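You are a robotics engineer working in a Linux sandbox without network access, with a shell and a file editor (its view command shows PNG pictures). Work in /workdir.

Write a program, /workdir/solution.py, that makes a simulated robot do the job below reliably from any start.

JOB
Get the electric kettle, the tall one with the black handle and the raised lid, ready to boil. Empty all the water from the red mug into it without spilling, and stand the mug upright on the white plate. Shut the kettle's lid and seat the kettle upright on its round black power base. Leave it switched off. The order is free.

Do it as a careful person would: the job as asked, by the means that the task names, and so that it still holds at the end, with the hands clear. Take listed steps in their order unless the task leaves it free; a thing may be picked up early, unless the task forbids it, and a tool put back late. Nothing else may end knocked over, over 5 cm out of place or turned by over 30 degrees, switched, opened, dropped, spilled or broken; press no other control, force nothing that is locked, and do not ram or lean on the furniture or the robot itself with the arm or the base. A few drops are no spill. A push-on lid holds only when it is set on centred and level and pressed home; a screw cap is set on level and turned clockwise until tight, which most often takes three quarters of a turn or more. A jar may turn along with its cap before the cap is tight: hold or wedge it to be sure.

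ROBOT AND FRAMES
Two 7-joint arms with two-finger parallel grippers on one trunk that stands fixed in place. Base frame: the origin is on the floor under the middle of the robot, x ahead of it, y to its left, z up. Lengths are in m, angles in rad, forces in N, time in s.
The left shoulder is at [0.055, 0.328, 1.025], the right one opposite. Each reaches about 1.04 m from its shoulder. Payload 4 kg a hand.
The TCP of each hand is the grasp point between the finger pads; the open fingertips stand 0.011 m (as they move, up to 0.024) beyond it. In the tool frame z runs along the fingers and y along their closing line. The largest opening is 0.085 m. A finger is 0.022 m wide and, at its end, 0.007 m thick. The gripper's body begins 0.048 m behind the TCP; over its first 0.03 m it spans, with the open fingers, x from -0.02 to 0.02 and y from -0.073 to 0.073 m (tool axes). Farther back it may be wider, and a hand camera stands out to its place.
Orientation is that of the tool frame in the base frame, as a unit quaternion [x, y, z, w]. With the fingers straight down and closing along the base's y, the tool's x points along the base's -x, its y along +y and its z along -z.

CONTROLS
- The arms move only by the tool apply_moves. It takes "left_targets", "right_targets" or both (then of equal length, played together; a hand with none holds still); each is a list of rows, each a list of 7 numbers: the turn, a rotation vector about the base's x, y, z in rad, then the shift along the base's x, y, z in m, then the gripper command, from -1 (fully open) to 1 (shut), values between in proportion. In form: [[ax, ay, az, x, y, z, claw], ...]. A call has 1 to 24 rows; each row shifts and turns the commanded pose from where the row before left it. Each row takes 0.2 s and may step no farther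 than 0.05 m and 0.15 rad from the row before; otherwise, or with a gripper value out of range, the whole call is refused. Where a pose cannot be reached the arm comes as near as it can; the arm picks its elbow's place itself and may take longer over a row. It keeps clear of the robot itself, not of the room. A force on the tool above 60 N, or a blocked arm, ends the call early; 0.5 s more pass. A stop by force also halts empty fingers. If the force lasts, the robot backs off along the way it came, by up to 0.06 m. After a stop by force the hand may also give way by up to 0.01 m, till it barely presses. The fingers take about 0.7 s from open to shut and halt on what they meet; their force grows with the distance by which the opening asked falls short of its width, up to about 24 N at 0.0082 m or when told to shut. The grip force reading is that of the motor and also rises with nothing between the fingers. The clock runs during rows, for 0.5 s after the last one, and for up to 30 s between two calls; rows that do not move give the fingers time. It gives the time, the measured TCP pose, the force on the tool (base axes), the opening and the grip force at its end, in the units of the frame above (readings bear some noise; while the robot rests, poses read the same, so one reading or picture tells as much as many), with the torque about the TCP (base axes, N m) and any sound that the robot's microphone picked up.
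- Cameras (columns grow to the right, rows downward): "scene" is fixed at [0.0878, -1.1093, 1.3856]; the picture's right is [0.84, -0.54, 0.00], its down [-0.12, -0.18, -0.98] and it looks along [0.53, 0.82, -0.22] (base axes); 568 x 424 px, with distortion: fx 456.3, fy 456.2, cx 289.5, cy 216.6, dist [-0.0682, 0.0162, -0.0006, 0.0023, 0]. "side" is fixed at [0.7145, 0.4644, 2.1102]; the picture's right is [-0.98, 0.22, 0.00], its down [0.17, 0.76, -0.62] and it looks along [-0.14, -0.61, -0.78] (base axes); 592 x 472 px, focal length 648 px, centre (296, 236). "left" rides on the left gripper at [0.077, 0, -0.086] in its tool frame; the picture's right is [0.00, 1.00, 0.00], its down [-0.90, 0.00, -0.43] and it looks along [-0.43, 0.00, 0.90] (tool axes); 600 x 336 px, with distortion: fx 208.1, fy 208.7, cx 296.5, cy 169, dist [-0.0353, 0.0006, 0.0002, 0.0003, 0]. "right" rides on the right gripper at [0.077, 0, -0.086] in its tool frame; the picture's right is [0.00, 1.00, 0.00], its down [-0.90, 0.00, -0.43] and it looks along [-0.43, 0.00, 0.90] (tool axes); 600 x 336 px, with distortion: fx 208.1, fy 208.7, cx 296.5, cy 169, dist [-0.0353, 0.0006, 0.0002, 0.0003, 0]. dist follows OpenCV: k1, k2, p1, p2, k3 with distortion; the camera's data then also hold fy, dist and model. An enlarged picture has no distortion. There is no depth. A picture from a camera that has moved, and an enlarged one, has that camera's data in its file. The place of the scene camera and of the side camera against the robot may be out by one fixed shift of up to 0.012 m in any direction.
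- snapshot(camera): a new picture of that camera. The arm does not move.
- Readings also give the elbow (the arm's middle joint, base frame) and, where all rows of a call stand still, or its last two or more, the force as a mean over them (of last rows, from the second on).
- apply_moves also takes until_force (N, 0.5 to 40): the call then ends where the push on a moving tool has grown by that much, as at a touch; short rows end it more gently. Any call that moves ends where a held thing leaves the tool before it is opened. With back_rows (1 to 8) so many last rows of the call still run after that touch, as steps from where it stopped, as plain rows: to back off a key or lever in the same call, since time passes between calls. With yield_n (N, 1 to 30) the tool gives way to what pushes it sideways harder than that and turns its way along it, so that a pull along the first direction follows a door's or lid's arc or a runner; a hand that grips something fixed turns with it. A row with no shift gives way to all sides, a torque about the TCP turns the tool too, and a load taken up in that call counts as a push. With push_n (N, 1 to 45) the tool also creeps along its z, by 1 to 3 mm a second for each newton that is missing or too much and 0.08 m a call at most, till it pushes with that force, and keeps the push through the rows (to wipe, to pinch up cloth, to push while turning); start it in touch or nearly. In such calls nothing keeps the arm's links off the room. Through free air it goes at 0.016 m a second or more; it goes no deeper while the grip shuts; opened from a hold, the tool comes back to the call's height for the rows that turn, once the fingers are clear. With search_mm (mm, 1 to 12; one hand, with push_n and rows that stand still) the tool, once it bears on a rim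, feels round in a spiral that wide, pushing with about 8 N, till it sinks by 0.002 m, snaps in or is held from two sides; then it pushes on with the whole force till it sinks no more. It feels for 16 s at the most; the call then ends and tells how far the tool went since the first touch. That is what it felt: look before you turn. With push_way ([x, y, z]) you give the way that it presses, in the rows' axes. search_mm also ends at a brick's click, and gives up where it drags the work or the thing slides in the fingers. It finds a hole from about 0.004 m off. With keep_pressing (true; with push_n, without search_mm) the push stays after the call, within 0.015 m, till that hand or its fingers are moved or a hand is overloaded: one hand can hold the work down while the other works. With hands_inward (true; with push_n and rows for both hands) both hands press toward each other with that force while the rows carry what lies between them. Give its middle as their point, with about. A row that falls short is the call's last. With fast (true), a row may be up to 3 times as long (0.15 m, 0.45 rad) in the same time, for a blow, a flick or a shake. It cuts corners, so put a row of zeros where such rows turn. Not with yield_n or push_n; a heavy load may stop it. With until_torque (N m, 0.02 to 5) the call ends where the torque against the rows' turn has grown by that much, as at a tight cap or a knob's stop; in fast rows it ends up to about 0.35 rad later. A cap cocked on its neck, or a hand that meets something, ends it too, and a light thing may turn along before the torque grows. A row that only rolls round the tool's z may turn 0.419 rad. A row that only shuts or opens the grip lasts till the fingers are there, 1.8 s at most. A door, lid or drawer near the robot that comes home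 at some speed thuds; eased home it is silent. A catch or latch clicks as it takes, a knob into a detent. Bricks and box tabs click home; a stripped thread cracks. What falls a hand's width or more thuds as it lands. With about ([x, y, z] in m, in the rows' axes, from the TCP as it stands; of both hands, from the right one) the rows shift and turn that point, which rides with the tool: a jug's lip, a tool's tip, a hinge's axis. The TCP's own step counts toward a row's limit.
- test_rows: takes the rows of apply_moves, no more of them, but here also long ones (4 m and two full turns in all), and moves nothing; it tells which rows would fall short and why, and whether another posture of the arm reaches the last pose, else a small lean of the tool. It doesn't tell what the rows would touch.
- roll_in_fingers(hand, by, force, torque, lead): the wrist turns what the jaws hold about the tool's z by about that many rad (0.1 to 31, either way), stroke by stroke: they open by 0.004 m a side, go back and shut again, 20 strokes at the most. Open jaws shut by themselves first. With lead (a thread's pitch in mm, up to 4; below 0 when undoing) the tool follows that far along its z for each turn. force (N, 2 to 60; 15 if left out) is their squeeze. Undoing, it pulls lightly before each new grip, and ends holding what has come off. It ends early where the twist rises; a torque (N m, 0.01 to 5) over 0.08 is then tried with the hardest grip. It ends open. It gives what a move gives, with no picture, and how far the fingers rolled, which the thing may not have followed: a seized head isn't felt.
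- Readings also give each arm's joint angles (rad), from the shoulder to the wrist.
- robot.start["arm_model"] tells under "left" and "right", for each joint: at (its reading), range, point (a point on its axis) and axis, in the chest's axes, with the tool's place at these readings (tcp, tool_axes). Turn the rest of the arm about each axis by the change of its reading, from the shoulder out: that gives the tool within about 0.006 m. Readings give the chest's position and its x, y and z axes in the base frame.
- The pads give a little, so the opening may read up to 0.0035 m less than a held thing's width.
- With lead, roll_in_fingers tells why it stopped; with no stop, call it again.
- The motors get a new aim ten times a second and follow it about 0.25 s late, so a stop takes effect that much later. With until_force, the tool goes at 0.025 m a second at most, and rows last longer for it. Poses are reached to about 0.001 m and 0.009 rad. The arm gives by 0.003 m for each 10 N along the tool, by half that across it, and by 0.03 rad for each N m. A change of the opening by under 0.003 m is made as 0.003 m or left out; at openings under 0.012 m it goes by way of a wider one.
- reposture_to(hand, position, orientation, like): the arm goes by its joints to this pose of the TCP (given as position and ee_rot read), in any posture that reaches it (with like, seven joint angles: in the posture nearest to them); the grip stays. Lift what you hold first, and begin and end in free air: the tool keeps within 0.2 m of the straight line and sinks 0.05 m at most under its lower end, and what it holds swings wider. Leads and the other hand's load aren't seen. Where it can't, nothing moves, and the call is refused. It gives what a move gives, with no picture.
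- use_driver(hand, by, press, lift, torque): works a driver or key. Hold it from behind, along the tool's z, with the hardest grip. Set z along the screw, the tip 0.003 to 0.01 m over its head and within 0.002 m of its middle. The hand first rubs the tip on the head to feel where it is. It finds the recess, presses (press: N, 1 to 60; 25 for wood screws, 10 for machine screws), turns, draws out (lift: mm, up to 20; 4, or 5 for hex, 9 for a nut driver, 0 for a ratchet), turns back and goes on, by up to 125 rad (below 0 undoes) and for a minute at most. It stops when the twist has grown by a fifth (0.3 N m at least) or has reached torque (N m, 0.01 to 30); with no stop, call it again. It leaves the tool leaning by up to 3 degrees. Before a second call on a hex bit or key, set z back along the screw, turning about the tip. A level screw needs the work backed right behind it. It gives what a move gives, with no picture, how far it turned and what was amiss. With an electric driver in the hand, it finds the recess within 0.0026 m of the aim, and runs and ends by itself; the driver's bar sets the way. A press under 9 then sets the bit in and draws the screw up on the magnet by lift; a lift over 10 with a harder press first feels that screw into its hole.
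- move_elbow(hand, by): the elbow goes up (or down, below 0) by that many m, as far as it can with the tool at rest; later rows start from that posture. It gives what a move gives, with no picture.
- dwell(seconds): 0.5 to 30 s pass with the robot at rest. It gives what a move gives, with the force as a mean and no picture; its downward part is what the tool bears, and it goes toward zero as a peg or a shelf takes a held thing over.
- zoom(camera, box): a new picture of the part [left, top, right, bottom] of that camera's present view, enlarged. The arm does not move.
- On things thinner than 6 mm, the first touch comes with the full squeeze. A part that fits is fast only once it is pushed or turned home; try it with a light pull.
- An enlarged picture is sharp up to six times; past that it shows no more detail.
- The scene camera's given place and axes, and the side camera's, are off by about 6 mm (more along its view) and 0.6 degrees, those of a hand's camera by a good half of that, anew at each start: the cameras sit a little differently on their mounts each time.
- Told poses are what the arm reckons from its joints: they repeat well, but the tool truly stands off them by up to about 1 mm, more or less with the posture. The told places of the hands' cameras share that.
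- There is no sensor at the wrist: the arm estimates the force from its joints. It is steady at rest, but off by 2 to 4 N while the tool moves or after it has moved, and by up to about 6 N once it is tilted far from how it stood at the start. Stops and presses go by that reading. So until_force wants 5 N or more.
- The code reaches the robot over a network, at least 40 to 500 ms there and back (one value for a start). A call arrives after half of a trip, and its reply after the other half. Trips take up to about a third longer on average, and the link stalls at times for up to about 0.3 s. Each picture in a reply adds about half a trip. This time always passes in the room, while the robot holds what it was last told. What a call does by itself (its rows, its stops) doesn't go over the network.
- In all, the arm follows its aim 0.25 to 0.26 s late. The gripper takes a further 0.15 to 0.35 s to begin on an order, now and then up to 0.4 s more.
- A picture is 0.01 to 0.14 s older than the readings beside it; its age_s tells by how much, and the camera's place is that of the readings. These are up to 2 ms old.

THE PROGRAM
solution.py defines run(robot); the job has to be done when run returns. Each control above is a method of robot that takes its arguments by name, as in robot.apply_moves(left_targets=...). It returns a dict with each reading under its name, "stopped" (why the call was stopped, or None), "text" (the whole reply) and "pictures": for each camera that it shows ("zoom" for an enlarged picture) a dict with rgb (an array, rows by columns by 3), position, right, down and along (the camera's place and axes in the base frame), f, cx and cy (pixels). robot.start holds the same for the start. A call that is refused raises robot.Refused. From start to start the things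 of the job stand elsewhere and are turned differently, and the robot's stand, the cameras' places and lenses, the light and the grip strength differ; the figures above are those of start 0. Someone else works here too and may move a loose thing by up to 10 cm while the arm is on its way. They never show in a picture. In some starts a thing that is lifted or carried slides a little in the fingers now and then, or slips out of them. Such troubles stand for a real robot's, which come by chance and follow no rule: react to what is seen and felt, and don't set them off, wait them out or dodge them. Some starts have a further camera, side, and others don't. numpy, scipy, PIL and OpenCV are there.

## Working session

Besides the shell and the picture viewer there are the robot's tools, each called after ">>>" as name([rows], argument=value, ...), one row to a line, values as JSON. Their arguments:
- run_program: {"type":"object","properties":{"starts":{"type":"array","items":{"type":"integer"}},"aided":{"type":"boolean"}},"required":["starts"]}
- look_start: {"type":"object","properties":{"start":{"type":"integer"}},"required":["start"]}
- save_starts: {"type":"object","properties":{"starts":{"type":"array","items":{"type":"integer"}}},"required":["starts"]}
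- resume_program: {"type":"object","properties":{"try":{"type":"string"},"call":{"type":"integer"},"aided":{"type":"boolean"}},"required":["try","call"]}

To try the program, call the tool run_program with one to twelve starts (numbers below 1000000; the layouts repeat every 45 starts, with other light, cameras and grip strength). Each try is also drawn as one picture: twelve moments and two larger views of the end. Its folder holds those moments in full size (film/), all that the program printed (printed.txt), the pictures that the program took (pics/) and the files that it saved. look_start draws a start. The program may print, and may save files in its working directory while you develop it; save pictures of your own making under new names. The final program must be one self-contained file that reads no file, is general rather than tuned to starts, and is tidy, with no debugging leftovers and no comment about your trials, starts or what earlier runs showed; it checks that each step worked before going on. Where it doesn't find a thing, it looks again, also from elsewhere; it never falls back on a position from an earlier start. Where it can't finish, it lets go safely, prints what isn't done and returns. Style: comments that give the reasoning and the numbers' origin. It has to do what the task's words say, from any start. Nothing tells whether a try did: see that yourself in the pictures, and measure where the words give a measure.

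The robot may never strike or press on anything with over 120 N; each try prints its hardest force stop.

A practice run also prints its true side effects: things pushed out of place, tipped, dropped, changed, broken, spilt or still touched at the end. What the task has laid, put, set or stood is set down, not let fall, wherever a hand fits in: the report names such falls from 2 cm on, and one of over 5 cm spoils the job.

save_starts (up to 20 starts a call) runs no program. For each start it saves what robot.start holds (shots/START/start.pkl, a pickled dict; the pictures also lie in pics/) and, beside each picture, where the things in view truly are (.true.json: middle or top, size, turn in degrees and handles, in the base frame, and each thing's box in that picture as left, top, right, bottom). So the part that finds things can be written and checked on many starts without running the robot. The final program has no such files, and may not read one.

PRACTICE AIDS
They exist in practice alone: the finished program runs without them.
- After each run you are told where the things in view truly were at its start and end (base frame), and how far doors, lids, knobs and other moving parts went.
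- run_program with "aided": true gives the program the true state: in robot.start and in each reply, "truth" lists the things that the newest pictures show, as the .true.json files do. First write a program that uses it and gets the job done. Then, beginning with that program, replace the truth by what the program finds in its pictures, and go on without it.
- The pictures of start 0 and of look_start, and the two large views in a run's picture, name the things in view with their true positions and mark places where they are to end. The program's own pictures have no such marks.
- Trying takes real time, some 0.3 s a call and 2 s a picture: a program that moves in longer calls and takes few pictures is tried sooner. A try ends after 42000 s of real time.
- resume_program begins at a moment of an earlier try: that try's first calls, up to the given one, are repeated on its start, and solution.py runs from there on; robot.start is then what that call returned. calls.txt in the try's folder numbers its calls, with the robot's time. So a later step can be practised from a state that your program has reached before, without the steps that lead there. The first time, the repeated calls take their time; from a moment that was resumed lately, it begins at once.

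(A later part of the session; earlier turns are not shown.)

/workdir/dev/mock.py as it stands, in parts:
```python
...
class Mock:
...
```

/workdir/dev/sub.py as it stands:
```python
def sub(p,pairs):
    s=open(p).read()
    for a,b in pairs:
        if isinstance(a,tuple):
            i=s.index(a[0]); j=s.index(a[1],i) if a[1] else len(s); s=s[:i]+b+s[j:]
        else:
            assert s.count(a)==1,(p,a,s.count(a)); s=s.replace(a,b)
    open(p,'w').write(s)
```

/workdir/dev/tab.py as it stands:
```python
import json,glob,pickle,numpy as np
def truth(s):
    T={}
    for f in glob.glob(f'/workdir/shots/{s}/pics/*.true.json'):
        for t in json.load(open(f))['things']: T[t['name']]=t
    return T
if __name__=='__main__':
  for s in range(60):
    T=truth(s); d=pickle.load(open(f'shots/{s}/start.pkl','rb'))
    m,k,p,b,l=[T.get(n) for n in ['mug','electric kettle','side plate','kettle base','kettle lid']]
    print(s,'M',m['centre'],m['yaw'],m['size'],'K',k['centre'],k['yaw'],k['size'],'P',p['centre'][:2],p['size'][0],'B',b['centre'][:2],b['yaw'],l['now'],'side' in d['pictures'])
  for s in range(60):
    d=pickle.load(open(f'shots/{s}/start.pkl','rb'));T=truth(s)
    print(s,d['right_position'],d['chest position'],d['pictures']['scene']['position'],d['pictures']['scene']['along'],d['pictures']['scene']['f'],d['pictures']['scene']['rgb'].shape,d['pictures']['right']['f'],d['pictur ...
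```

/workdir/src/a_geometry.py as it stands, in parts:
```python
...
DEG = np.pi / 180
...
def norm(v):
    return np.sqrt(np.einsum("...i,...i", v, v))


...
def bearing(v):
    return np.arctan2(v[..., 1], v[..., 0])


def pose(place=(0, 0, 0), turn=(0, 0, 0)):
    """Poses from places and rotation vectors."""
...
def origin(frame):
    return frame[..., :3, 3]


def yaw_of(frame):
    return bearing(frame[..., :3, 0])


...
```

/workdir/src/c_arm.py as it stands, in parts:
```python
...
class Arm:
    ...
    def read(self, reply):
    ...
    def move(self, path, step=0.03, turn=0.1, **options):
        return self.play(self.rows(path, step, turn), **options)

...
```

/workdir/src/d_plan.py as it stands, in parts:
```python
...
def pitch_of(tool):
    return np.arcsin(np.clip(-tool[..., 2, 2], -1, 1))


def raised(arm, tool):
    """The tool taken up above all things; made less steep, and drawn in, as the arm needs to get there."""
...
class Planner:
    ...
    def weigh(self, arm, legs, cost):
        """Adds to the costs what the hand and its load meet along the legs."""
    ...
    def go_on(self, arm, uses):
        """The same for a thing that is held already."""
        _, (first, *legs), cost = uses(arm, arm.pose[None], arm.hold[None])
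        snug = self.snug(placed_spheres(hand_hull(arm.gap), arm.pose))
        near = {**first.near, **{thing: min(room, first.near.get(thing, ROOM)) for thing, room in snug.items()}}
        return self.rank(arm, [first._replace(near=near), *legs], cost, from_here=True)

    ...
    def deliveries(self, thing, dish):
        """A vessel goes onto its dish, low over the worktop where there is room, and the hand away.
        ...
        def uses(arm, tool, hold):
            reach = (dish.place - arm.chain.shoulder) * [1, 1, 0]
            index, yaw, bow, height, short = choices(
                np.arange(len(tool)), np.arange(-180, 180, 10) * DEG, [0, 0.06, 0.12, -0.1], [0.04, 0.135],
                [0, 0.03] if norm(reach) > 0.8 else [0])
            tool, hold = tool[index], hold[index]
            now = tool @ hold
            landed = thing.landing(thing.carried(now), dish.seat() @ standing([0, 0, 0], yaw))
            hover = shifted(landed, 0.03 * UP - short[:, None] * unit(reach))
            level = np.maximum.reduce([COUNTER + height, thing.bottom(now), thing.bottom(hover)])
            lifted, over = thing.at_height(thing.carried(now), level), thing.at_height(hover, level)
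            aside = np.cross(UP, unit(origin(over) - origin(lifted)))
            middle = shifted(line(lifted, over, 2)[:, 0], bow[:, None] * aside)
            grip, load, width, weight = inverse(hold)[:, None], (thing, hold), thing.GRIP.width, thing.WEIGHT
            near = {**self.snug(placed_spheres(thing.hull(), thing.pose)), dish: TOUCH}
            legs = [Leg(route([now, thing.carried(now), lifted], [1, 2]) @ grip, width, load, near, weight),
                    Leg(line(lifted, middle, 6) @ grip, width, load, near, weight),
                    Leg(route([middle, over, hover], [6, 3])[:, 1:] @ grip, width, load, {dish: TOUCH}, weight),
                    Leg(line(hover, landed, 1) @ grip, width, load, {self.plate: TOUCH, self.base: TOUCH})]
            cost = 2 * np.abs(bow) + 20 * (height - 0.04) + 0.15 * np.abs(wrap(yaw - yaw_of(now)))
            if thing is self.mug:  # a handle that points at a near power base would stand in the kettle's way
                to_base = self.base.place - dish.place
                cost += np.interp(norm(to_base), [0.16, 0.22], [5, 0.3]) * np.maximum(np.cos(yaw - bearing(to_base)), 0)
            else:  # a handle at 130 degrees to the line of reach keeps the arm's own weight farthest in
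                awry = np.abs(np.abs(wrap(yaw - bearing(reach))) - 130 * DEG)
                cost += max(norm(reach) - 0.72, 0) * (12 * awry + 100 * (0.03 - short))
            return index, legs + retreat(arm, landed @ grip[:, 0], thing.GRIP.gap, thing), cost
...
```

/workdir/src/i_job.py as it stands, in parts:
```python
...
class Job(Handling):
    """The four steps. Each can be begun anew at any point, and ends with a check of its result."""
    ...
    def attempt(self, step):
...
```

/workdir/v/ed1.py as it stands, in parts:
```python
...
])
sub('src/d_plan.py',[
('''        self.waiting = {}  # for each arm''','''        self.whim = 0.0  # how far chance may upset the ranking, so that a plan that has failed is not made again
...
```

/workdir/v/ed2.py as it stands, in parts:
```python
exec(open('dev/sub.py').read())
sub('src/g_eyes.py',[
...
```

```bash
cd /workdir && cat src/e_camera.py src/f_fit.py src/g_eyes.py
```

```text
# ---------------------------------------------------------------- the cameras

class View:
    """One picture, with the camera's told pose and the spheres that cover the arms at that time."""

    def __init__(self, camera, picture, blockers):
        self.camera, self.blockers = camera, blockers
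        axes = np.transpose([picture[axis] for axis in ("right", "down", "along")])
        self.told = pose(picture["position"], Rotation.from_matrix(axes).as_rotvec())
        self.focal = np.array([picture["f"], picture.get("fy", picture["f"])])
        self.centre = np.array([picture["cx"], picture["cy"]])
        self.distortion = picture.get("dist", np.zeros(5))
        self.rgb = np.asarray(picture["rgb"], np.float32)
        self.size = np.array(self.rgb.shape[1::-1])

    @property
    def pose(self):
        return self.told @ pose(self.camera.error[:3], self.camera.error[3:])

    def project(self, points, frame=None):
        """Pixels of points in the base frame; points behind the camera land far outside."""
        frame = self.pose if frame is None else frame
        local = (points - origin(frame)) @ frame[:3, :3]
        x, y = np.moveaxis(np.clip(local[..., :2] / np.maximum(local[..., 2:], 1e-6), -2.2, 2.2), -1, 0)
        k1, k2, p1, p2, k3 = self.distortion
        r2 = x * x + y * y
        gain = 1 + r2 * (k1 + r2 * (k2 + r2 * k3))
        bent = [x * gain + 2 * p1 * x * y + p2 * (r2 + 2 * x * x), y * gain + p1 * (r2 + 2 * y * y) + 2 * p2 * x * y]
        return self.centre + self.focal * np.stack(bent, -1)

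    def contains(self, pixels, margin=2):
        return ((pixels > margin) & (pixels < self.size - 1 - margin)).all(-1)

    def colours(self, points):
        """The picture's colours at a table of points."""
        pixels = self.project(points).astype(np.float32)
        return cv2.remap(self.rgb, pixels, None, cv2.INTER_LINEAR, borderMode=cv2.BORDER_REPLICATE)


def unblocked(points, eye, blockers):
    """Which points the eye sees past the spheres; those that hold the eye itself do not count."""
    centres, radii = blockers[:, :3] - eye, blockers[:, 3]
    rays = unit(points - eye)
    along = np.clip(rays @ centres.T, 0, norm(points - eye)[:, None])
    hit = norm(centres) ** 2 - 2 * along * (rays @ centres.T) + along ** 2 < (radii + 0.002) ** 2
    return ~(hit & (norm(centres) > radii + 0.01)).any(1)


class Camera:
    """A camera on a hand or in the room, with the error of its told pose as far as that is known."""

    def __init__(self, robot, name, arms):
        self.robot, self.name, self.arms = robot, name, arms
        self.arm = next((arm for arm in arms if arm.side == name), None)
        self.error = np.zeros(6)  # a shift and a turn, in its own axes
        # The spreads of that error are those that the robot's description gives.
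        self.spread = np.array([2, 2, 4, 5, 5, 5] if self.arm else [9, 9, 12, 10, 10, 10]) / 1000
        self.trusted = self.arm is not None
        self.first = View(self, robot.start["pictures"][name], np.zeros((0, 4)))
        self.mount = inverse(self.arm.pose) @ self.first.told if self.arm else self.first.told

    @property
    def pose(self):
        told = self.arm.pose @ self.mount if self.arm else self.mount
        return told @ pose(self.error[:3], self.error[3:])

    def blockers(self):
        return np.vstack([arm.hull() for arm in self.arms])

    def wide(self):
        return View(self, self.robot.snapshot(camera=self.name)["pictures"][self.name], self.blockers())

    def close_up(self, points, margin):
        """An enlarged picture of these points and of a margin round them."""
        frame, size = self.pose, self.first.size
        pixels = self.first.project(points, frame)
        margin = margin * self.first.focal / norm(points - origin(frame)).min()
        low, high = np.maximum(pixels.min(0) - margin, 0), np.minimum(pixels.max(0) + margin, size)
        half = size / 2 * np.clip(((high - low) / size).max(), 1 / 6, 1)  # past six times it shows no more
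        middle = np.clip((low + high) / 2, half, size - half)
        box = np.rint(np.r_[middle - half, middle + half]).astype(int).tolist()
        return View(self, self.robot.zoom(camera=self.name, box=box)["pictures"]["zoom"], self.blockers())


# ---------------------------------------------------------------- fitting shapes to pictures

DEPTHS = np.cumsum(np.linspace(0.003, 0.014, 32))  # where a ray is probed, out to 0.27 m
SLOTS = np.arange(-24, 25)  # the places at which a picture is read across an edge


def visible_edges(thing, things, eye, blockers):
    """A thing's edges that show from a place: points, the way across them in the picture, cues."""
    rows = placed(thing.edges(apply(inverse(thing.pose), eye[None])[0]), thing.pose)
    rows = rows[unblocked(rows[:, :3], eye, blockers)]
    points, rays = rows[:, :3], unit(eye - rows[:, :3])
    across = np.cross(rows[:, 3:6], rays)
    end_on = norm(across) < 0.3
    across = unit(across) * np.sign(np.einsum("ij,ij->i", across, rows[:, 6:9]))[:, None]
    probes = rays[:, None] * np.minimum(DEPTHS, norm(eye - points)[:, None])[..., None]
    sunk = np.minimum(thing.distance(points), 0) - 0.0012  # the solid is a little fuller than the thing
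    shown = ~end_on & (thing.distance(points[:, None] + probes).min(1) > sunk)
    outline = shown & (rows[:, 10] > 0)
    beside = (points + 0.003 * across)[outline, None] + rays[outline, None] * np.r_[DEPTHS[:18], -DEPTHS[:18]][:, None]
    shown[outline] = thing.distance(beside).min(1) > 0
    for other in things:
        if other is not thing and other.pose is not None:
            nearest = np.einsum("ij,ij->i", other.middle - points, rays)[:, None]
            near = shown & (norm(points + nearest * rays - other.middle) < other.REACH)
            depths = np.clip(nearest + np.linspace(-1, 1, 48) * other.REACH, 0.01, norm(eye - points)[:, None])
            shown[near] = other.distance(points[near, None] + rays[near, None] * depths[near, :, None]).min(1) > 0.001
    return points[shown], across[shown], rows[shown, 9].astype(int)


class Scan:
    """How strongly a picture shows an edge at each distance across each expected edge of a thing."""

    def __init__(self, view, thing, things, reach):
        self.view, self.thing = view, thing
        eye = origin(view.pose)
        points, across, cues = visible_edges(thing, things, eye, view.blockers)
        inside = view.contains(view.project(points), 4)
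        self.points, self.across, self.cues = points[inside], across[inside], cues[inside]
        self.pixel = norm(view.project(self.points + 0.001 * self.across) - view.project(self.points)) ** -1 * 0.001
        self.step = np.maximum(0.6 * self.pixel, reach / 20)
        self.strength = np.zeros((len(self.points), len(SLOTS) - 2))
        if len(self.points):
            ladder = self.points[:, None] + (self.across * self.step[:, None])[:, None] * SLOTS[:, None]
            # Three readings side by side average out the worktop's speckle.
            along = 0.0015 * unit(np.cross(self.across, eye - self.points))[:, None]
            colours = sum(view.colours(ladder + side * along) for side in (-1, 0, 1)) / 3
            change = colours[:, 2:] - colours[:, :-2]
            change /= 25 + cv2.blur(colours.mean(2), (17, 1))[:, 1:-1, None]
            signed = np.einsum("nsc,nc->ns", change, CUES[self.cues])
            self.strength = np.where((self.cues == ANY)[:, None], norm(change) / 2, np.maximum(signed, 0))

    def slopes(self, pivot):
        """How far each edge moves across itself with a shift, and a turn about the pivot."""
        return np.hstack([self.across, np.cross(self.points - pivot, self.across)])

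    def peaks(self, reach):
        """For each edge the likeliest offset, and how clearly (0 to 1) an edge shows there."""
        left, middle, right = self.strength[:, :-2], self.strength[:, 1:-1], self.strength[:, 2:]
        offsets = SLOTS[2:-2] * self.step[:, None]
        clear = np.where((middle >= left) & (middle > right), middle ** 2 / (middle ** 2 + 0.1 ** 2), 0)
        merit = np.sqrt(middle) * clear * np.exp(-0.5 * (offsets / (reach + self.pixel[:, None])) ** 2)
        best = np.arange(len(merit)), merit.argmax(1)
        vertex = (right - left)[best] / (4 * middle - 2 * left - 2 * right + 1e-9)[best]
        return offsets[best] + np.clip(vertex, -0.5, 0.5) * self.step, clear[best]


def twisted(frame, pivot, twist):
    return shifted(turned(frame, pivot, twist[3:]), twist[:3])


def search(sightings, things, pivot, spread, tries=1000):
    """The twist, within about the given spreads, that lays most edges on seen ones, and its score."""
    reach = min(2 * (spread[:3].max() + 0.07 * spread[3:].max()), 0.035)
    scans = [Scan(view, thing, things, reach) for view, thing in sightings]
    slopes = np.vstack([scan.slopes(pivot) / scan.step[:, None] for scan in scans]).astype(np.float32)
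    if len(slopes) < 10:
        return np.zeros(6), 0
    strength = np.vstack([scan.strength for scan in scans])
    votes = strength ** 2 / (strength ** 2 + 0.15 ** 2)
    votes = np.pad(votes - votes.mean(1, keepdims=True), ((0, 0), (1, 1)))
    random, best = np.random.default_rng(0), np.zeros((1, 6))
    for size, blur in ((1, 2.0), (0.4, 1.4), (0.2, 1.0), (0.1, 0.7)):
        table = cv2.GaussianBlur(votes, (13, 1), blur)
        twists = best[random.integers(len(best), size=tries)] + size * spread * random.standard_normal((tries, 6))
        twists[:len(best)] = best
        slots = np.clip(twists.astype(np.float32) @ slopes.T + 0.5 - SLOTS[0], 0, len(SLOTS) - 1).astype(int)
        scores = table[np.arange(len(table)), slots].mean(1) - 0.002 * norm(twists / spread) ** 2
        best = twists[np.argsort(-scores)[:12]]
    return best[0], scores.max() * len(table)


def refine(sightings, things, priors, cameras=(), reaches=(0.004, 0.002, 0.001, 0.001)):
    """Moves things, and the given cameras, till the edges match in all sightings (view, thing).

    priors holds for each thing to be moved where it is expected, a pivot, and the spreads of a
    twist about it. Returns each sighting's scan with its edges' agreement (0 to 1), and each
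    thing's remaining uncertainty.
    """
    slots = {item: slice(6 * i, 6 * i + 6) for i, item in enumerate([*priors, *cameras])}
    spreads = np.concatenate([prior.spread for prior in priors.values()] + [camera.spread for camera in cameras])
    for reach in reaches:
        state = np.concatenate([prior.twist_to(thing.pose) for thing, prior in priors.items()]
                               + [camera.error for camera in cameras])
        scans = [Scan(view, thing, things, 2 * reach) for view, thing in sightings]
        slopes = [np.zeros((len(scan.points), len(spreads))) for scan in scans]
        for scan, table in zip(scans, slopes):
            if scan.thing in slots:
                table[:, slots[scan.thing]] = scan.slopes(priors[scan.thing].pivot)
            if scan.view.camera in slots:
                frame = scan.view.pose
                table[:, slots[scan.view.camera]] = -scan.slopes(origin(frame)) @ np.kron(np.eye(2), frame[:3, :3])
        slopes, pixel = np.vstack(slopes), np.concatenate([scan.pixel for scan in scans])
        offsets, clear = np.hstack([scan.peaks(reach) for scan in scans])
        # Neighbouring edges share their errors, so each counts as if it were four times as rough.
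        noise, step = 0.0003 + 0.5 * pixel, np.zeros(len(spreads))
        for tolerance in (reach, reach / 2, reach / 2):
            agreement = clear / (1 + ((offsets - slopes @ step) / (tolerance + pixel)) ** 2) ** 2
            weighted = slopes.T * agreement / (4 * noise) ** 2
            information = weighted @ slopes + np.diag(spreads ** -2.0)
            step = np.linalg.solve(information, weighted @ offsets - state / spreads ** 2)
        for thing, prior in priors.items():
            thing.pose = twisted(thing.pose, prior.pivot, step[slots[thing]])
        for camera in cameras:
            camera.error = camera.error + step[slots[camera]]
    near = np.abs(offsets - slopes @ step) < 0.001 + pixel
    for scan, part in zip(scans, np.split(np.arange(len(near)), np.cumsum([len(scan.points) for scan in scans]))):
        scan.agreement, scan.residual = (clear * near)[part], (offsets - slopes @ step)[part]
    doubt = np.sqrt(np.diag(np.linalg.inv(information)))
    return scans, {thing: doubt[slots[thing]] for thing in priors}


class Prior(namedtuple("Prior", "pose pivot spread")):
    def twist_to(self, frame):
        moved = apply(frame @ inverse(self.pose), self.pivot[None])[0]
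        return np.r_[moved - self.pivot, turn_between(self.pose, frame)]


# ---------------------------------------------------------------- finding the things

# The part of the worktop that is searched: all that the right hand can reach.
CELL = 0.003
GRID = np.stack(np.meshgrid(np.arange(0.25, 1.15, CELL), np.arange(-1.05, 0.45, CELL), COUNTER, indexing="ij"), -1)[:, :, 0]


def mark_votes(view, height, rings, colour):
    """For each place on the worktop, how well a thing's round top shows there, and how much of it could."""
    points = GRID + height * UP
    coarse = points[2::5, 2::5]
    free = unblocked(coarse.reshape(-1, 3), origin(view.pose), view.blockers).reshape(coarse.shape[:2])
    seen = view.contains(view.project(points)) & np.kron(free, np.ones((5, 5), bool))
    colours = view.colours(points)
    grey = colours.mean(2)
    cells = int(1.4 * rings[0][0] / CELL)
    x, y = np.mgrid[-cells:cells + 1, -cells:cells + 1] * CELL
    radii, votes = np.hypot(x, y) + 1e-9, 0
    for radius, cue in rings:
        slopes = np.gradient(cv2.GaussianBlur(colours @ CUES[cue], (3, 3), 0.5)) / (12 + cv2.blur(grey, (7, 7)) / 2)
        slopes *= seen / (np.hypot(*slopes) + 0.1)
        band = np.exp(-0.5 * ((radii - radius) / 0.002) ** 2)
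        band /= band.sum()
        votes = votes + sum(cv2.filter2D(slope, -1, band * way / radii) for slope, way in zip(slopes, (x, y)))
    # Light and dark count against the picture's own middle grey. The mug's red lies round its white inside.
    light = grey / np.median(view.rgb.mean(2)) - 1
    tint = {RED: 8 * (colours[..., 0] / (3 * grey + 10) - 0.47), WHITE: light, DARK: -2 * light}[colour]
    patch, gain = (radii < 1.4 * rings[0][0], 6) if colour == RED else (radii < 0.9 * rings[0][0], 1)
    fill = np.minimum(gain * cv2.filter2D(np.clip(tint, 0, 1) * seen, -1, patch / patch.sum()), 1)
    return cv2.dilate(votes * (0.15 + fill), np.ones((3, 3))), cv2.filter2D(seen.astype(float), -1, band)


def likely_places(votes):
    """The three places that the summed votes of some views favour, the likeliest first."""
    score, places = votes[0] / (1 + votes[1]), []
    for _ in range(3):
        places.append(GRID[np.unravel_index(score.argmax(), score.shape)])
        score[norm(GRID - places[-1]) < 0.04] = -1
    return places


def spreads(across, up=1e-4, tilt=1e-4, yaw=1e-4):
    return np.array([across, across, up, tilt, tilt, yaw])


def agreement(scans):
    """The share of the expected edges that the pictures show, and how many were expected."""
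    values = np.concatenate([scan.agreement for scan in scans] + [[]])
    return values.sum() / max(len(values), 1), len(values)


class Eyes:
    """Keeps the things' poses up to date."""

    SURE = 0.42  # a true fit finds over half of its edges, a false one under a third

    def __init__(self, robot, arms, things):
        self.arms, self.things = arms, things
        self.mug, self.kettle, self.plate, self.base = things
        self.cameras = [Camera(robot, name, arms) for name in robot.start["pictures"]]
        self.hands = {camera.arm: camera for camera in self.cameras if camera.arm}
        self.fingers = [(camera.first, Fingers(arm)) for arm, camera in self.hands.items()]
        refine(self.fingers, [], {}, list(self.hands.values()), (0.005, 0.003, 0.0015, 0.001))
        self.votes, self.sightings = {}, {}

    def trusted(self):
        return [camera for camera in self.cameras if camera.trusted]

    def close_ups(self, thing, cameras, margin):
        """Enlarged pictures of a thing from those cameras that see enough of it."""
        sightings = []
        for camera in cameras:
            points = visible_edges(thing, self.things, origin(camera.pose), camera.blockers())[0]
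            points = points[camera.first.contains(camera.first.project(points, camera.pose))]
            if len(points) >= 25:
                sightings.append((camera.close_up(points, margin), thing))
        return sightings

    def prior(self, thing):
        """How freely a standing thing may lie: the base may rest on its cord, a vessel on either dish."""
        yaw = 1e-4 if thing.HANDLE is None else 0.2
        propped = thing is self.base or thing is not self.plate and any(
            norm((thing.place - dish.place)[:2]) < dish.RADIUS + thing.RADIUS - 0.005 for dish in (self.plate, self.base))
        if propped:
            return Prior(thing.pose, thing.place, spreads(0.01, 0.005, 0.07, yaw))
        place = thing.place * [1, 1, 0] + COUNTER * UP
        return Prior(standing(place, yaw_of(thing.pose)), place, spreads(0.01, 0.0005, 0.003, yaw))

    def shift(self, thing, sightings, pivot, spread, tries=1000):
        twist, score = search(sightings, self.things, pivot, spread, tries)
        thing.pose = twisted(thing.pose, pivot, twist)
        return score

    def spin(self, thing, sightings):
        """Tries the handle at every side; the present side is kept unless another is clearly better."""
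        before, tried = thing.pose, []
        for turn in np.arange(18) * 20 * DEG:
            thing.pose = before @ standing([0, 0, 0], turn)
            score = self.shift(thing, sightings, thing.place, spreads(0.003, yaw=0.12), 100)
            tried.append((score + 8 * (turn == 0), thing.pose))
        thing.pose = max(tried, key=lambda pair: pair[0])[1]

    def settle(self, thing, sightings, spin=False):
        """Fits a standing thing that is within about 0.03 m of its pose; gives the share of its edges that show."""
        for _ in range(3):
            prior = self.prior(thing)
            thing.pose = prior.pose
            self.shift(thing, sightings, prior.pivot, np.minimum(prior.spread, spreads(0.008, 1, 1, 0.08)))
            if norm(thing.place - prior.pivot) < 0.006:
                break
        if spin and thing.HANDLE is not None:
            self.spin(thing, sightings)
        share, count = agreement(refine(sightings, self.things, {thing: self.prior(thing)})[0])
        return share if count > 40 else 0

    def revisit(self, dish, sightings):
        """The same for a dish. A vessel may hide most of it, and a fit to the rest drifts easily;
        so it keeps its pose unless another one is clearly better.
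        """
        before, fixed = dish.pose, Prior(dish.pose, dish.place, spreads(1e-4))
        kept = agreement(refine(sightings, self.things, {dish: fixed}, reaches=(0.001,))[0])[0] + 0.08
        under_kettle = self.kettle.pose @ pose(-Base.FLOOR * UP)
        if dish is self.base and norm(origin(under_kettle) - dish.place) < 0.018:
            dish.pose = under_kettle  # the kettle's weight may have rocked it
        moved = self.settle(dish, sightings)
        if moved < kept:
            dish.pose = before
        return max(kept, moved)

    def follow(self, arm, sightings):
        """Fits a held thing, which may have slid, or sagged about the grip; says whether it is there."""
        thing, grip, best = arm.load, origin(arm.pose), (0, None)
        expected = arm.pose @ arm.hold
        for sag, swivel in np.array([[0, 0], [12, 0], [24, 0], [-12, 0], [6, 22], [6, -22]]) * DEG:
            thing.pose = turned(expected, grip, expected[:3, :3] @ [0, -sag, swivel])
            for spread in (spreads(0.004, 0.006, 0.08, 0.1), spreads(0.002, 0.002, 0.04, 0.04)):
                self.shift(thing, sightings, grip, spread)
            prior = Prior(expected, grip, spreads(0.004, 0.008, 0.15, 0.15))
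            share, _ = agreement(refine(sightings, self.things, {thing: prior})[0])
            best = max(best, (share, thing.pose), key=lambda pair: pair[0])
            if share > self.SURE + 0.15:
                break
        thing.pose = best[1] if best[0] > self.SURE else expected
        arm.hold = inverse(arm.pose) @ thing.pose
        return best[0] > self.SURE

    def look(self, thing, spin=False):
        """Updates a thing's pose from where the cameras are; says whether the thing was seen."""
        sightings = self.close_ups(thing, self.trusted(), 0.035)
        for arm in self.arms:
            if arm.load is thing:
                return bool(sightings) and self.follow(arm, sightings)
        before = thing.pose
        if sightings:
            share = self.revisit(thing, sightings) if thing.HANDLE is None else self.settle(thing, sightings, spin)
            if share > self.SURE:
                return True
        self.hunt([thing])
        self.glance(self.trusted())
        if self.identify(thing):
            return True
        thing.pose = before
        return False

    def clear_spot(self, sightings):
        """Where on the plate's flat floor the mug stands clear of anything dark, such as a cord."""
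        x, y = np.mgrid[-24:25, -24:25] * CELL
        floor = np.stack([x, y, 0 * x], -1)
        shades = [view.colours(self.plate.place + floor + (Plate.FLOOR + 0.003) * UP).mean(2) for view, _ in sightings]
        dark = floor[np.median([shade / np.percentile(shade, 80) for shade in shades], 0) < 0.4]
        spots = floor[norm(floor) < 0.03]
        room = cdist(spots, dark).min(1, initial=Mug.FOOT + 0.006)
        return spots[np.argmax(room - 0.1 * norm(spots))]

    def lid_raised(self):
        """Looks whether the lid is up. Over half of its outline shows then; by chance, a third may."""
        kettle, others = self.kettle, [self.mug]
        kettle.lid = Kettle.RAISED
        scans = [Scan(view, RaisedLid(kettle), others, 0.004) for view, _ in self.close_ups(kettle, self.trusted(), 0.035)]
        shown = [value for scan in scans for offsets, clear in [scan.peaks(0.002)] for value in clear * (abs(offsets) < 0.003)]
        if sum(shown) <= 0.46 * len(shown):
            kettle.lid = 0
        return kettle.lid > 0

    # A hunt gathers votes over several views, and close-ups of the favourite places.

    def hunt(self, things):
        self.votes = {thing: 0 for thing in things}
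        self.sightings = {thing: [] for thing in things}

    def glance(self, cameras):
        for view in [camera.wide() for camera in cameras]:
            for thing in self.votes:
                self.votes[thing] = self.votes[thing] + np.array(mark_votes(view, *thing.MARK))
        for thing, votes in self.votes.items():
            thing.pose = standing(likely_places(votes)[0])
        for thing in self.votes:
            self.sightings[thing] += self.close_ups(thing, cameras, 0.06)

    def identify(self, thing):
        """Whether one of the favourite places holds the thing."""
        for rank, place in enumerate(likely_places(self.votes[thing])):
            thing.pose = standing(place)
            sightings = self.close_ups(thing, self.trusted(), 0.06) if rank else self.sightings[thing]
            if sightings:
                self.shift(thing, sightings, place, spreads(0.012))
                if self.settle(thing, sightings, spin=True) > self.SURE:
                    if thing is self.plate:
                        thing.spot = self.clear_spot(sightings)
                    return True
        return False

    def calibrate(self):
        """Moves cameras and things till all views agree; then takes in the room's cameras too."""
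        for thing, sightings in self.sightings.items():
            self.shift(thing, sightings, thing.place, spreads(0.012))
            if thing is self.kettle:
                self.spin(thing, sightings)
        sightings = sum(self.sightings.values(), self.fingers)
        refine(sightings, self.things, {thing: self.prior(thing) for thing in self.things},
               list(self.hands.values()), (0.006, 0.004, 0.002, 0.001, 0.001))
        for camera in self.cameras:
            if not camera.arm:
                self.enlist(camera)

    def enlist(self, camera):
        """Finds a room camera's error from the things, whose poses the hands' cameras have given."""
        sightings = [pair for thing in self.things for pair in self.close_ups(thing, [camera], 0.06)]
        if len(sightings) < 3:
            return
        pivot = np.mean([thing.place for thing in self.things], 0)
        twist, _ = search(sightings, self.things, pivot, np.array([0.013] * 3 + [0.008] * 3), 2000)
        seen_from = inverse(camera.mount) @ inverse(twisted(np.eye(4), pivot, twist)) @ camera.pose
        camera.error = np.r_[origin(seen_from), turn_between(np.eye(4), seen_from)]
        scans, _ = refine(sightings, self.things, {}, [camera], (0.004, 0.002, 0.001, 0.001))
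        camera.trusted = agreement(scans)[0] > self.SURE
        for view, thing in sightings if camera.trusted else []:
            self.sightings[thing].append((view, thing))
```

```bash
cd /workdir && cat dev/mock.py dev/lay.py; grep -h "^37\|^39" v/o1.txt v/o2.txt | cut -c1-900; ls shots/37/pics
```

```text
import sys,pickle,time,glob,os,traceback
os.environ.setdefault('OMP_NUM_THREADS','1'); os.environ.setdefault('OPENBLAS_NUM_THREADS','1')
sys.path.insert(0,'/workdir/dev')
exec(compile(''.join(open(f).read() for f in sorted(glob.glob('/workdir/src/*.py'))),'/workdir/solution.py','exec'))
from lay import layout
np.set_printoptions(precision=3,suppress=True,linewidth=170)
class Refused(Exception): pass
class Mock:
    Refused=Refused
    def __init__(s,n,seed=0,jit=0,move=False):
        s.start=pickle.load(open(f'/workdir/shots/{n}/start.pkl','rb')); s.rng=np.random.default_rng(seed*100+n); L=layout(n)
        s.T=m,k,p,b=Mug(),Kettle(),Plate(),Base(); s.m,s.k,s.p,s.b=s.T
        m.pose=standing(L['M'],L['my']+(s.rng.uniform(-3.2,3.2) if jit else 0)); k.pose=standing(L['K'],L['ky']+(s.rng.uniform(-3.2,3.2) if jit else 0)); p.pose=standing([*L['P'][:2],.92]); b.pose=standing([*L['B'][:2],.92])
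        if jit:
            while s.clash(m) or s.clash(k): m.pose=standing(L['M'],s.rng.uniform(-3.2,3.2)); k.pose=standing(L['K'],s.rng.uniform(-3.2,3.2))
        s.A={x:Arm(s,x) for x in('right','left')}; s.t=0; s.log=[]; s.held={}; s.press=0; s.latched=False; s.poured=0; s.hits={}; s.move=move; s.calls=0; s.rep=0; s.tq=0; s.ez=2; s.L=L
    def clash(s,t,room=.004):
        h=placed_spheres(t.hull(),t.pose) if t.HANDLE is not None else spheres(t.place+circle(t.RADIUS-.005,.01,24),.005)
        return any((o.distance(h[:,:3])-h[:,3]).min()<room for o in s.T if o is not t)
    def reply(s,text='',stopped=None):
        r=dict(text=text,stopped=stopped,time=s.t); s.calls+=1
        for x,a in s.A.items():
            r.update({x+'_position':origin(a.pose),x+'_ee_rot':Rotation.from_matrix(a.pose[:3,:3]).as_quat(),x+'_joint angles':a.angles,x+'_ft_force':[0,0,s.press-(s.held[x][0].WEIGHT if x in s.held and s.held[x][0].bottom(s.held[x][0].pose)>s.floor(s.held[x][0])+.001 else 0)],x+'_finger_gap':a.gap})
        return r
    def floor(s,t):
        for d in (s.p,s.b):
            if norm((t.place-d.place)[:2])<d.RADIUS-.02: return origin(d.seat())[2]
        return COUNTER
    def check(s,x):
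        a=s.A[x]; s.ez=min(s.ez,a.chain.links(a.angles)[4,2]); h=a.hull(); ld=s.held.get(x)
        for t in s.T:
            if ld and ld[0] is t: continue
            d=(t.distance(h[:,:3])-h[:,3]).min()
            if d<-.002 and not (t is s.k and a.gap<.002): s.hit('hand-'+t.name,d)
            if ld:
                g=placed_spheres(ld[0].hull(),ld[0].pose); d=(t.distance(g[:,:3])-g[:,3]).min()
                if d<-.001 and not (t in(s.p,s.b) and s.floor(ld[0])>COUNTER): s.hit(ld[0].name+'-'+t.name,d)
    def hit(s,w,d): w=w+'@'+s.stage; s.hits[w]=min(s.hits.get(w,0),round(d*1000))
    def disturb(s):
        t=s.T[s.rng.integers(4)]
        if any(h[0] is t for h in s.held.values()) or (t is s.p and s.floor(s.m)>COUNTER) or (t is s.b and s.floor(s.k)>COUNTER): return
        old=t.pose; o=s.L['o']
        for _ in range(50):
            t.pose=shifted(old,s.rng.uniform(.04,.1)*heading(s.rng.uniform(0,6.3)))
            if not s.clash(t,.01) and o[0]-.15+t.RADIUS*.8<t.place[0]<o[0]+.44-t.RADIUS and s.floor(t)==(COUNTER if t.HANDLE is not None else s.floor(t)) and all((t.distance(a.hull()[:,:3])-a.hull()[:,3]).min()>.05 for a in s.A.values()):
                s.move=False; s.log.append('MOVED '+t.name); return
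        t.pose=old
    def apply_moves(s,until_force=None,**k):
        (key,rows),=k.items(); x=key.split('_')[0]; a=s.A[x]; cmd=a.pose; text=''; s.t+=.7; assert 1<=len(rows)<=24
        if s.move and s.t>25 and s.rng.random()<.06: s.disturb()
        for r in rows:
            r=np.array(r); assert norm(r[:3])<=.15 and norm(r[3:6])<=.05,r
            s.t+=max(.2,norm(r[3:6])/.025 if until_force else 0); new=shifted(turned(cmd,origin(cmd),r[:3]),r[3:6]); gap=(1-r[6])/2*OPEN
            tip=apply(new,np.array([[0,0,fingertip(0)]]))[0]
            if a.gap<.002 and s.k.lid>.5 and s.k.distance(tip[None])[0]<.004 and tip[2]>1.15: s.k.lid=3*DEG
            knob=apply(s.k.pose@s.k.lid_frame(),Kettle.KNOB[None])[0]
            if a.gap<.002 and s.k.lid<.5 and norm((tip-knob)[:2])<.015 and tip[2]<knob[2]+.004 and r[5]<0:
                if until_force: return s.reply('','force')
                s.press+=4
                if s.press>20 and not s.latched: s.latched=True; text+='\nheard: click'; s.k.lid=0
                continue
            if r[5]>0: s.press=0
            cmd=new; q,e=a.chain.solve(a.angles[None],cmd,8); a.angles=q[0]; a.pose=cmd if e[0]<.004 else a.chain.forward(q)[0][0]
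            if x not in s.held and gap<a.gap-.003 and gap<.001:
                for t in (s.m,s.k):
                    if to_polyline(apply(inverse(t.pose),origin(a.pose)[None]),t.HANDLE)[0]<.014: s.held[x]=[t,inverse(a.pose)@t.pose,s.rng.uniform(2,20 if t is s.m else 7)*DEG,0]; a.gap=t.GRIP.width if t is s.m or abs((a.pose[:3,1])[2])>.25 else .026
                if x not in s.held and norm((origin(a.pose)-s.m.place)[:2])<.01 and a.pose[2,3]<1.02: s.held[x]=[s.m,inverse(a.pose)@s.m.pose,0,0]; a.gap=.078
            if x in s.held and gap>a.gap:
                t=s.held.pop(x)[0]; fall=t.bottom(t.pose)-s.floor(t)
                if fall>.004 or tilt_of(t.pose)>.1: s.log.append('FALL %s %.3f %.0f'%(t.name,fall,tilt_of(t.pose)/DEG))
                t.pose=standing([*t.place[:2],s.floor(t)],yaw_of(t.pose))
            if x not in s.held: a.gap=gap
            else:
                H=s.held[x]; t=H[0]
                def at(sag):
                    f=a.pose@H[1]; return turned(f,origin(a.pose),-sag*f[:3,1])
                while H[3]<H[2] and t.bottom(at(H[3]+.005))>s.floor(t): H[3]+=.005
                while H[3]>0 and t.bottom(at(H[3]))<s.floor(t) and tilt_of(at(H[3]-.005))<tilt_of(at(H[3])): H[3]-=.005
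                t.pose=at(H[3])
                if t is s.k and t.bottom(t.pose)>s.floor(t)+.005: s.tq=max(s.tq,a.chain.strain(a.angles[None],17,apply(t.pose,np.array([[.01,0,.08]])))[0])
                if t is s.m:
                    lip=apply(t.pose,circle(.039,.095,36)); lip=lip[lip[:,2].argmin()]; over=norm((lip-s.k.place)[:2])
                    if tilt_of(t.pose)>max(s.poured,25*DEG):
                        s.poured=tilt_of(t.pose)
                        if over>.035: s.log.append('SPILL %.3f %.0f'%(over,s.poured/DEG))
                if t.bottom(t.pose)<s.floor(t)-.002:
                    if until_force: return s.reply('','force')
                    s.hit('floor',t.bottom(t.pose)-s.floor(t))
            s.check(x)
        return s.reply(text)
    def dwell(s,seconds): s.t+=seconds; return s.reply()
    def test_rows(s,**k):
        (key,rows),=k.items(); a=s.A[key.split('_')[0]]; cmd=a.pose; P=[]; assert len(rows)<=24
        for r in rows: cmd=shifted(turned(cmd,origin(cmd),r[:3]),r[3:6]); P.append(cmd)
        q=a.angles[None]
        for g in P:
            q,e=a.chain.solve(q,g,12)
            if e[0]>.004: return s.reply('would fall short')
        return s.reply()
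    def reposture_to(s,hand,position,orientation,like):
        a=s.A[hand]; g=pose(position,Rotation.from_quat(orientation).as_rotvec()); q,e=a.chain.solve(np.array(like)[None],g,30); s.t+=8; s.rep+=1
        if e[0]>.004: raise Refused()
        a.angles,a.pose=q[0],g; return s.reply()
class Eyes:
    def __init__(s,robot,arms,things): s.r,s.arms,s.things=robot,arms,things; s.hands={a:a for a in arms}
    def hunt(s,t): pass
    def glance(s,c): s.r.t+=3
    def calibrate(s): s.r.t+=8
    def identify(s,t): return s.look(t)
    def look(s,t,spin=False):
        T=s.r.T[s.things.index(t)]; t.pose=shifted(T.pose,s.r.rng.normal(size=3)*[.0007,.0007,0]); s.r.t+=1.5
        for a in s.arms:
            if a.load is t: a.hold=inverse(a.pose)@t.pose
        return True
    def lid_raised(s): s.things[1].lid=Kettle.RAISED if s.r.k.lid>.5 else 0; return s.things[1].lid>0
def wrapped(cls,name,r):
    f=getattr(cls,name)
    def g(s,*a,**k):
        old=R.stage; R.stage=name
        if name=='swivel': y=yaw_of(a[0].pose)
        try:
            out=f(s,*a,**k)
            if name=='swivel': R.log.append('%s:%s %d>%d'%(a[1][0].arm.side[0],a[0].name[:3],y/DEG,yaw_of(a[0].pose)/DEG))
            if name=='arranged': R.log.append('c%.1f'%out[0].cost if out else 'c-')
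            return out
        finally: R.stage=old
    setattr(cls,name,g)
for n in ('swivel','arranged','take','lift','convey','set_down','release','withdraw','travel','empty_mug','shut_lid','put_back'): wrapped(Job,n,None)
_init=Retry.__init__
Retry.__init__=lambda s,m:(R.log.append('RETRY(%s)'%m),_init(s,m))[1]
if __name__=='__main__':
  seed=int(sys.argv[2]) if len(sys.argv)>2 else 0
  for n in eval(sys.argv[1]):
    R=Mock(n,seed,jit=seed>0,move=seed>1); R.stage=''; t0=time.time(); my,ky=yaw_of(R.m.pose)/DEG,yaw_of(R.k.pose)/DEG
    import io,contextlib; o=io.StringIO()
    try:
        with contextlib.redirect_stdout(o): run(R)
    except Exception: print(traceback.format_exc()[-700:])
    ok=R.latched and R.poured>100*DEG and norm((R.m.place-R.p.place)[:2])<.03 and norm((R.k.place-R.b.place)[:2])<.008
    print('%2d %s m%d k%d t%.0f+%.0f rep%d d%.2f tq%.2f ez%.2f'%(n,'ok ' if ok else 'BAD',my,ky,R.t,time.time()-t0,R.rep,norm((R.b.place-R.A['right'].chain.shoulder)[:2]),R.tq,R.ez),' '.join(R.log),R.hits or '','' if ok else o.getvalue().strip(),flush=True)
import sys; sys.path.insert(0,'/workdir/dev')
from tab import truth
import numpy as np
def hd(a): return np.array([np.cos(a),np.sin(a),0])
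def layout(s):
    T=truth(s); o=None
    for n,off in (('insulating tape',(0,0)),('screw dish',(.12,.2)),('gas union',(.02,.35)),('cross-head screwdriver',(-.05,.56))):
        if n in T: o=np.array(T[n]['centre'][:2])-off; break
    m,k,p,b=[T[n] for n in ['mug','electric kettle','side plate','kettle base']]
    my,ky=np.radians(m['yaw']),np.radians(k['yaw'])
    M=np.array(m['centre'])-0.0182*hd(my); K=np.array(k['centre'])-0.032*hd(ky); M[2]=K[2]=0.92
    return dict(o=o,M=M,my=my,K=K,ky=ky,P=np.array(p['centre']),B=np.array(b['centre']),bt=b['tilt'])
if __name__=='__main__':
  import cv2
  im=np.full((1000,1400,3),255,np.uint8)
  def uv(p): return (int(500-p[1]*900),int(550-p[0]*900))
  for s in range(45):
    L=layout(s); o=L['o']
    f=lambda v:'(%5.2f %5.2f)'%tuple(v[:2])
    print(s,'o',f(o),'M',f(L['M']),int(np.degrees(L['my'])),'K',f(L['K']),int(np.degrees(L['ky'])),'P',f(L['P']),'B',f(L['B']),L['bt'])
    for n,c,r in (('M',(0,0,255),.039),('K',(0,160,0),.066),('P',(255,0,0),.1),('B',(0,0,0),.078)):
        cv2.circle(im,uv(L[n][:2]-o),int(r*900),c,1); cv2.putText(im,str(s),uv(L[n][:2]-o),0,0.4,c,1)
  cv2.line(im,uv((.44,.5)),uv((.44,-1)),(0,0,0),2); cv2.line(im,uv((-.15,.5)),uv((-.15,-1)),(0,0,0),2)
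  cv2.circle(im,uv((.13,-.85)),6,(255,0,255),-1); cv2.circle(im,uv((.35,-.17)),90,(255,0,255),2)
  cv2.imwrite('/workdir/v/a.png',im[100:800,500:])
37 BAD m94 k96 t344+29 rep3 d0.84 tq0.86 ez1.19 c2.1 r:ket 59>20 c1.9 RETRY(no way found to carry it on) c- RETRY(no way found for the arm) c- RETRY(no way found for the arm) c- RETRY(no way found for the arm) c- RETRY(no way found for the arm) c- RETRY(no way found for the arm) c- RETRY(no way found for the arm) c- RETRY(no way found for the arm) c- RETRY(no way found for the arm) c- RETRY(no way found for the arm) c- RETRY(no way found for the arm) c- RETRY(no way found for the arm)  Not done: place mug, g, seat kettle (no way found for the arm).
39 ok  m-89 k-89 t528+74 rep6 d0.70 tq0.92 ez1.12 r:ket -89>-10 r:mug -89>-50 r:ket -10>-120 r:ket -120>-9 r:ket -9>-119 c- RETRY(no way found for the arm) r:ket -119>-9 c8.0 c1.4 c0.2 c2.2  
000_left.json
000_left.png
000_left.true.json
000_right.json
000_right.png
000_right.true.json
000_scene.json
000_scene.png
000_scene.true.json
000_side.json
000_side.png
000_side.true.json
```

```bash
cd /workdir && python3 dev/lay.py | awk '$1==37||$1==39||$1==25||$1==26||$1==8'; python3 - <<'E'
from PIL import Image
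ims=[]
import os
for s in (37,39,25):
    f=f'shots/{s}/pics/000_side.png'
    if not os.path.exists(f): f=f'shots/{s}/pics/000_right.png'
    ims.append(Image.open(f).convert('RGB'))
W=sum(i.width for i in ims); H=max(i.height for i in ims)
o=Image.new('RGB',(W,H)); x=0
for i in ims: o.paste(i,(x,0)); x+=i.width
o.save('v/b.png')
E
```

```text
8 o ( 0.50 -0.08) M ( 0.47 -0.46) -138 K ( 0.48 -0.26) 5 P ( 0.44 -0.73) B ( 0.76 -0.83) 0
25 o ( 0.55  0.17) M ( 0.46 -0.03) 88 K ( 0.60  0.01) -88 P ( 0.52 -0.49) B ( 0.79 -0.51) 0
26 o ( 0.55  0.17) M ( 0.49 -0.23) 42 K ( 0.58  0.04) -87 P ( 0.50 -0.49) B ( 0.76 -0.55) 0
37 o ( 0.65 -0.03) M ( 0.71 -0.21) 94 K ( 0.57 -0.22) 96 P ( 0.61 -0.66) B ( 0.90 -0.47) 0
39 o ( 0.55  0.17) M ( 0.46 -0.07) -90 K ( 0.58  0.02) -90 P ( 0.51 -0.33) B ( 0.76 -0.33) 10
```

View /workdir/v/b.png

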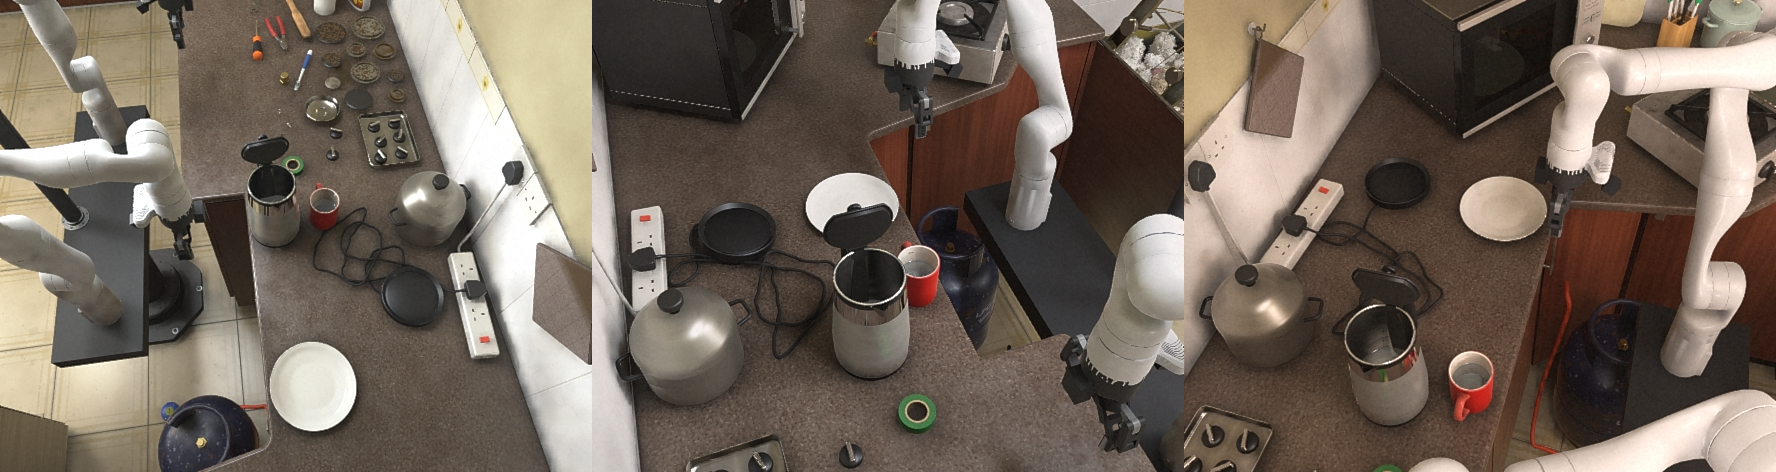

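View /workdir/v/a.png

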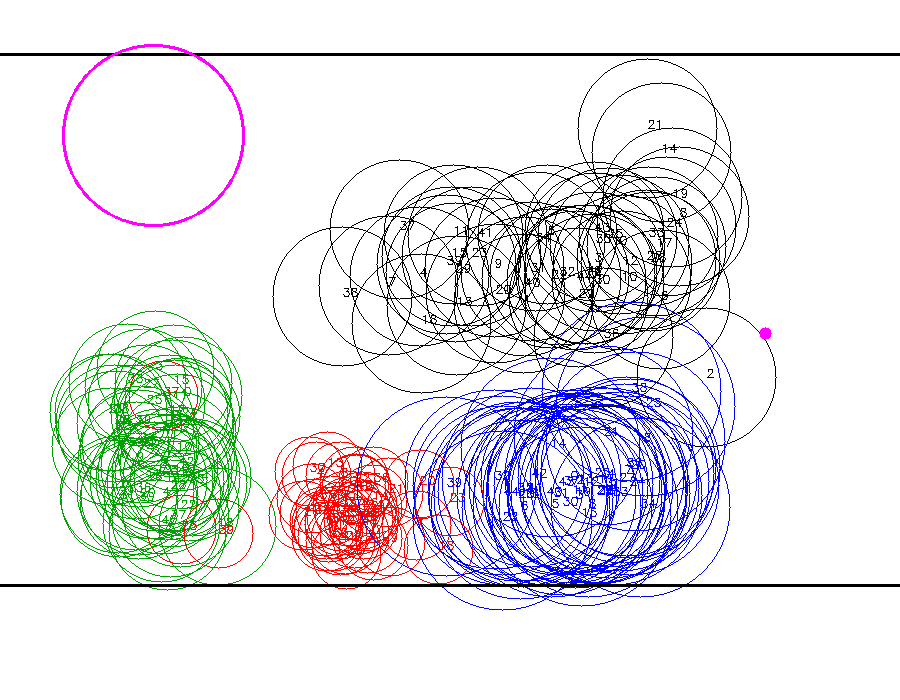

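```bash
cd /workdir && cat v/why2.py | head -40; cat > v/m37.py <<'E'
import sys; sys.argv=['x']
src=open('/workdir/dev/mock.py').read().split("if __name__")[0]
exec(src)
n=int(os.environ.get('N',37))
R=Mock(n,0); R.stage=''
job=Job(R)
for arm in job.arms: arm.move(raised(arm, arm.pose), step=0.04)
job.attempt(job.empty_mug)
print(R.log)
for t in job.things: print(t.name,t.place,yaw_of(t.pose)/DEG)
a=job.right; print(origin(a.pose),bearing(a.pose[:3,2])/DEG,pitch_of(a.pose)/DEG,a.angles)
P=job.planner
uses=P.deliveries(job.mug,job.plate)
idx,legs,cost=uses(a,a.pose[None],a.hold[None])
print(len(cost))
for i,l in enumerate(legs):
    c=P.weigh(a,[l],cost); print(i,np.isfinite(c).sum())
c=P.weigh(a,legs,cost); print(np.isfinite(c).sum())
E
python3 v/m37.py
```

```text
exec(open('/workdir/dev/replay.py').read())
def diag(s,arm,legs,cost,from_here):
    c=s.weigh(arm,legs,cost); ok=np.flatnonzero(np.isfinite(c))
    per=[int(np.isfinite(s.weigh(arm,[l],cost)).sum()) for l in legs]
    print(' n',len(cost),per,'geom',len(ok),'min %.1f'%c.min())
    if from_here and len(ok):
        paths=np.concatenate([l.path[ok] for l in legs],1)
        po,sl=arm.chain.follow(np.tile(arm.angles,(len(ok),1)),paths)
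        last=(np.abs(po).sum(2)>0).sum(1); print(' followed',(sl>0).sum(),'of',len(ok),'died at',np.bincount(last),[l.path.shape[1] for l in legs],'slack max %.2f'%sl.max())
_rank=Planner.rank
def rank(s,arm,legs,cost,from_here=False):
    out=_rank(s,arm,legs,cost,from_here); diag(s,arm,legs,cost,from_here); print(' plans',len(out),[round(p.cost,1) for p in out[:4]]); return out
Planner.rank=rank
def load(n,i):
    global r,P,a,m,k,p,b
    r=Run(n); r.at(i,'after'); P=Planner(r.arms,r.things); a=r.arms[0]; m,k,p,b=r.things
    print(n,i,'q',a.angles.round(2),'load',a.load and a.load.name,'az %.0f pitch %.0f'%(bearing(a.pose[:3,2])/DEG,pitch_of(a.pose)/DEG))
if __name__=='__main__':
    load('024_start2',30); P.go_on(a,P.deliveries(m,p))
    load('024_start1',22); P.go_on(a,P.pours)
    load('024_start5',62); P.go_on(a,P.deliveries(k,b))
    load('024_start8',65); P.go_on(a,P.deliveries(k,b))
    load('024_start21',78); P.go_on(a,P.deliveries(k,b))
['c2.1', 'r:ket 59>20', 'c1.9']
mug [ 0.552 -0.369  1.168] 168.54141026384363
kettle [ 0.591 -0.426  0.92 ] 20.000000000000004
plate [ 0.612 -0.656  0.92 ] 0.0
power base [ 0.895 -0.475  0.92 ] 0.0
[ 0.481 -0.361  1.227] 60.988025321446585 20.588768398962394 [ 2.197 -0.241  3.026  1.648  2.045 -1.739 -0.821]
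288
0 288
1 96
2 56
3 72
4 72
32
```

```bash
cd /workdir && python3 - <<'E'
exec(open('dev/sub.py').read())
sub('src/d_plan.py',[("""np.arange(-180, 180, 10) * DEG, [0, 0.06, 0.12, -0.1], [0.04, 0.135],
                [0, 0.03] if norm(reach) > 0.8 else [0])""","""np.arange(-180, 180, 10) * DEG, [0, 0.06, 0.12, -0.1], heights,
                [0, 0.03] if norm(reach) > 0.8 else [0])"""),
("""            reach = (dish.place - arm.chain.shoulder) * [1, 1, 0]
""","""            reach = (dish.place - arm.chain.shoulder) * [1, 1, 0]
            heights = [0.04, 0.135, 0.34] if thing is self.mug else [0.04, 0.135]  # over a dish, the mug, the lid
""")])
E
cat >> v/m37.py <<'E'
pl=P.go_on(a,uses); print([round(p.cost,1) for p in pl[:5]])
E
python3 v/m37.py | tail -8; python3 dev/mock.py "[37]" | cut -c1-400
```

```text
432
0 432
1 179
2 84
3 108
4 108
60
[]
37 ok  m94 k96 t447+20 rep3 d0.84 tq1.03 ez1.19 c2.1 r:ket 59>20 c1.9 RETRY(no way found to carry it on) c6.9 c1.5 c0.2 c3.6  
```

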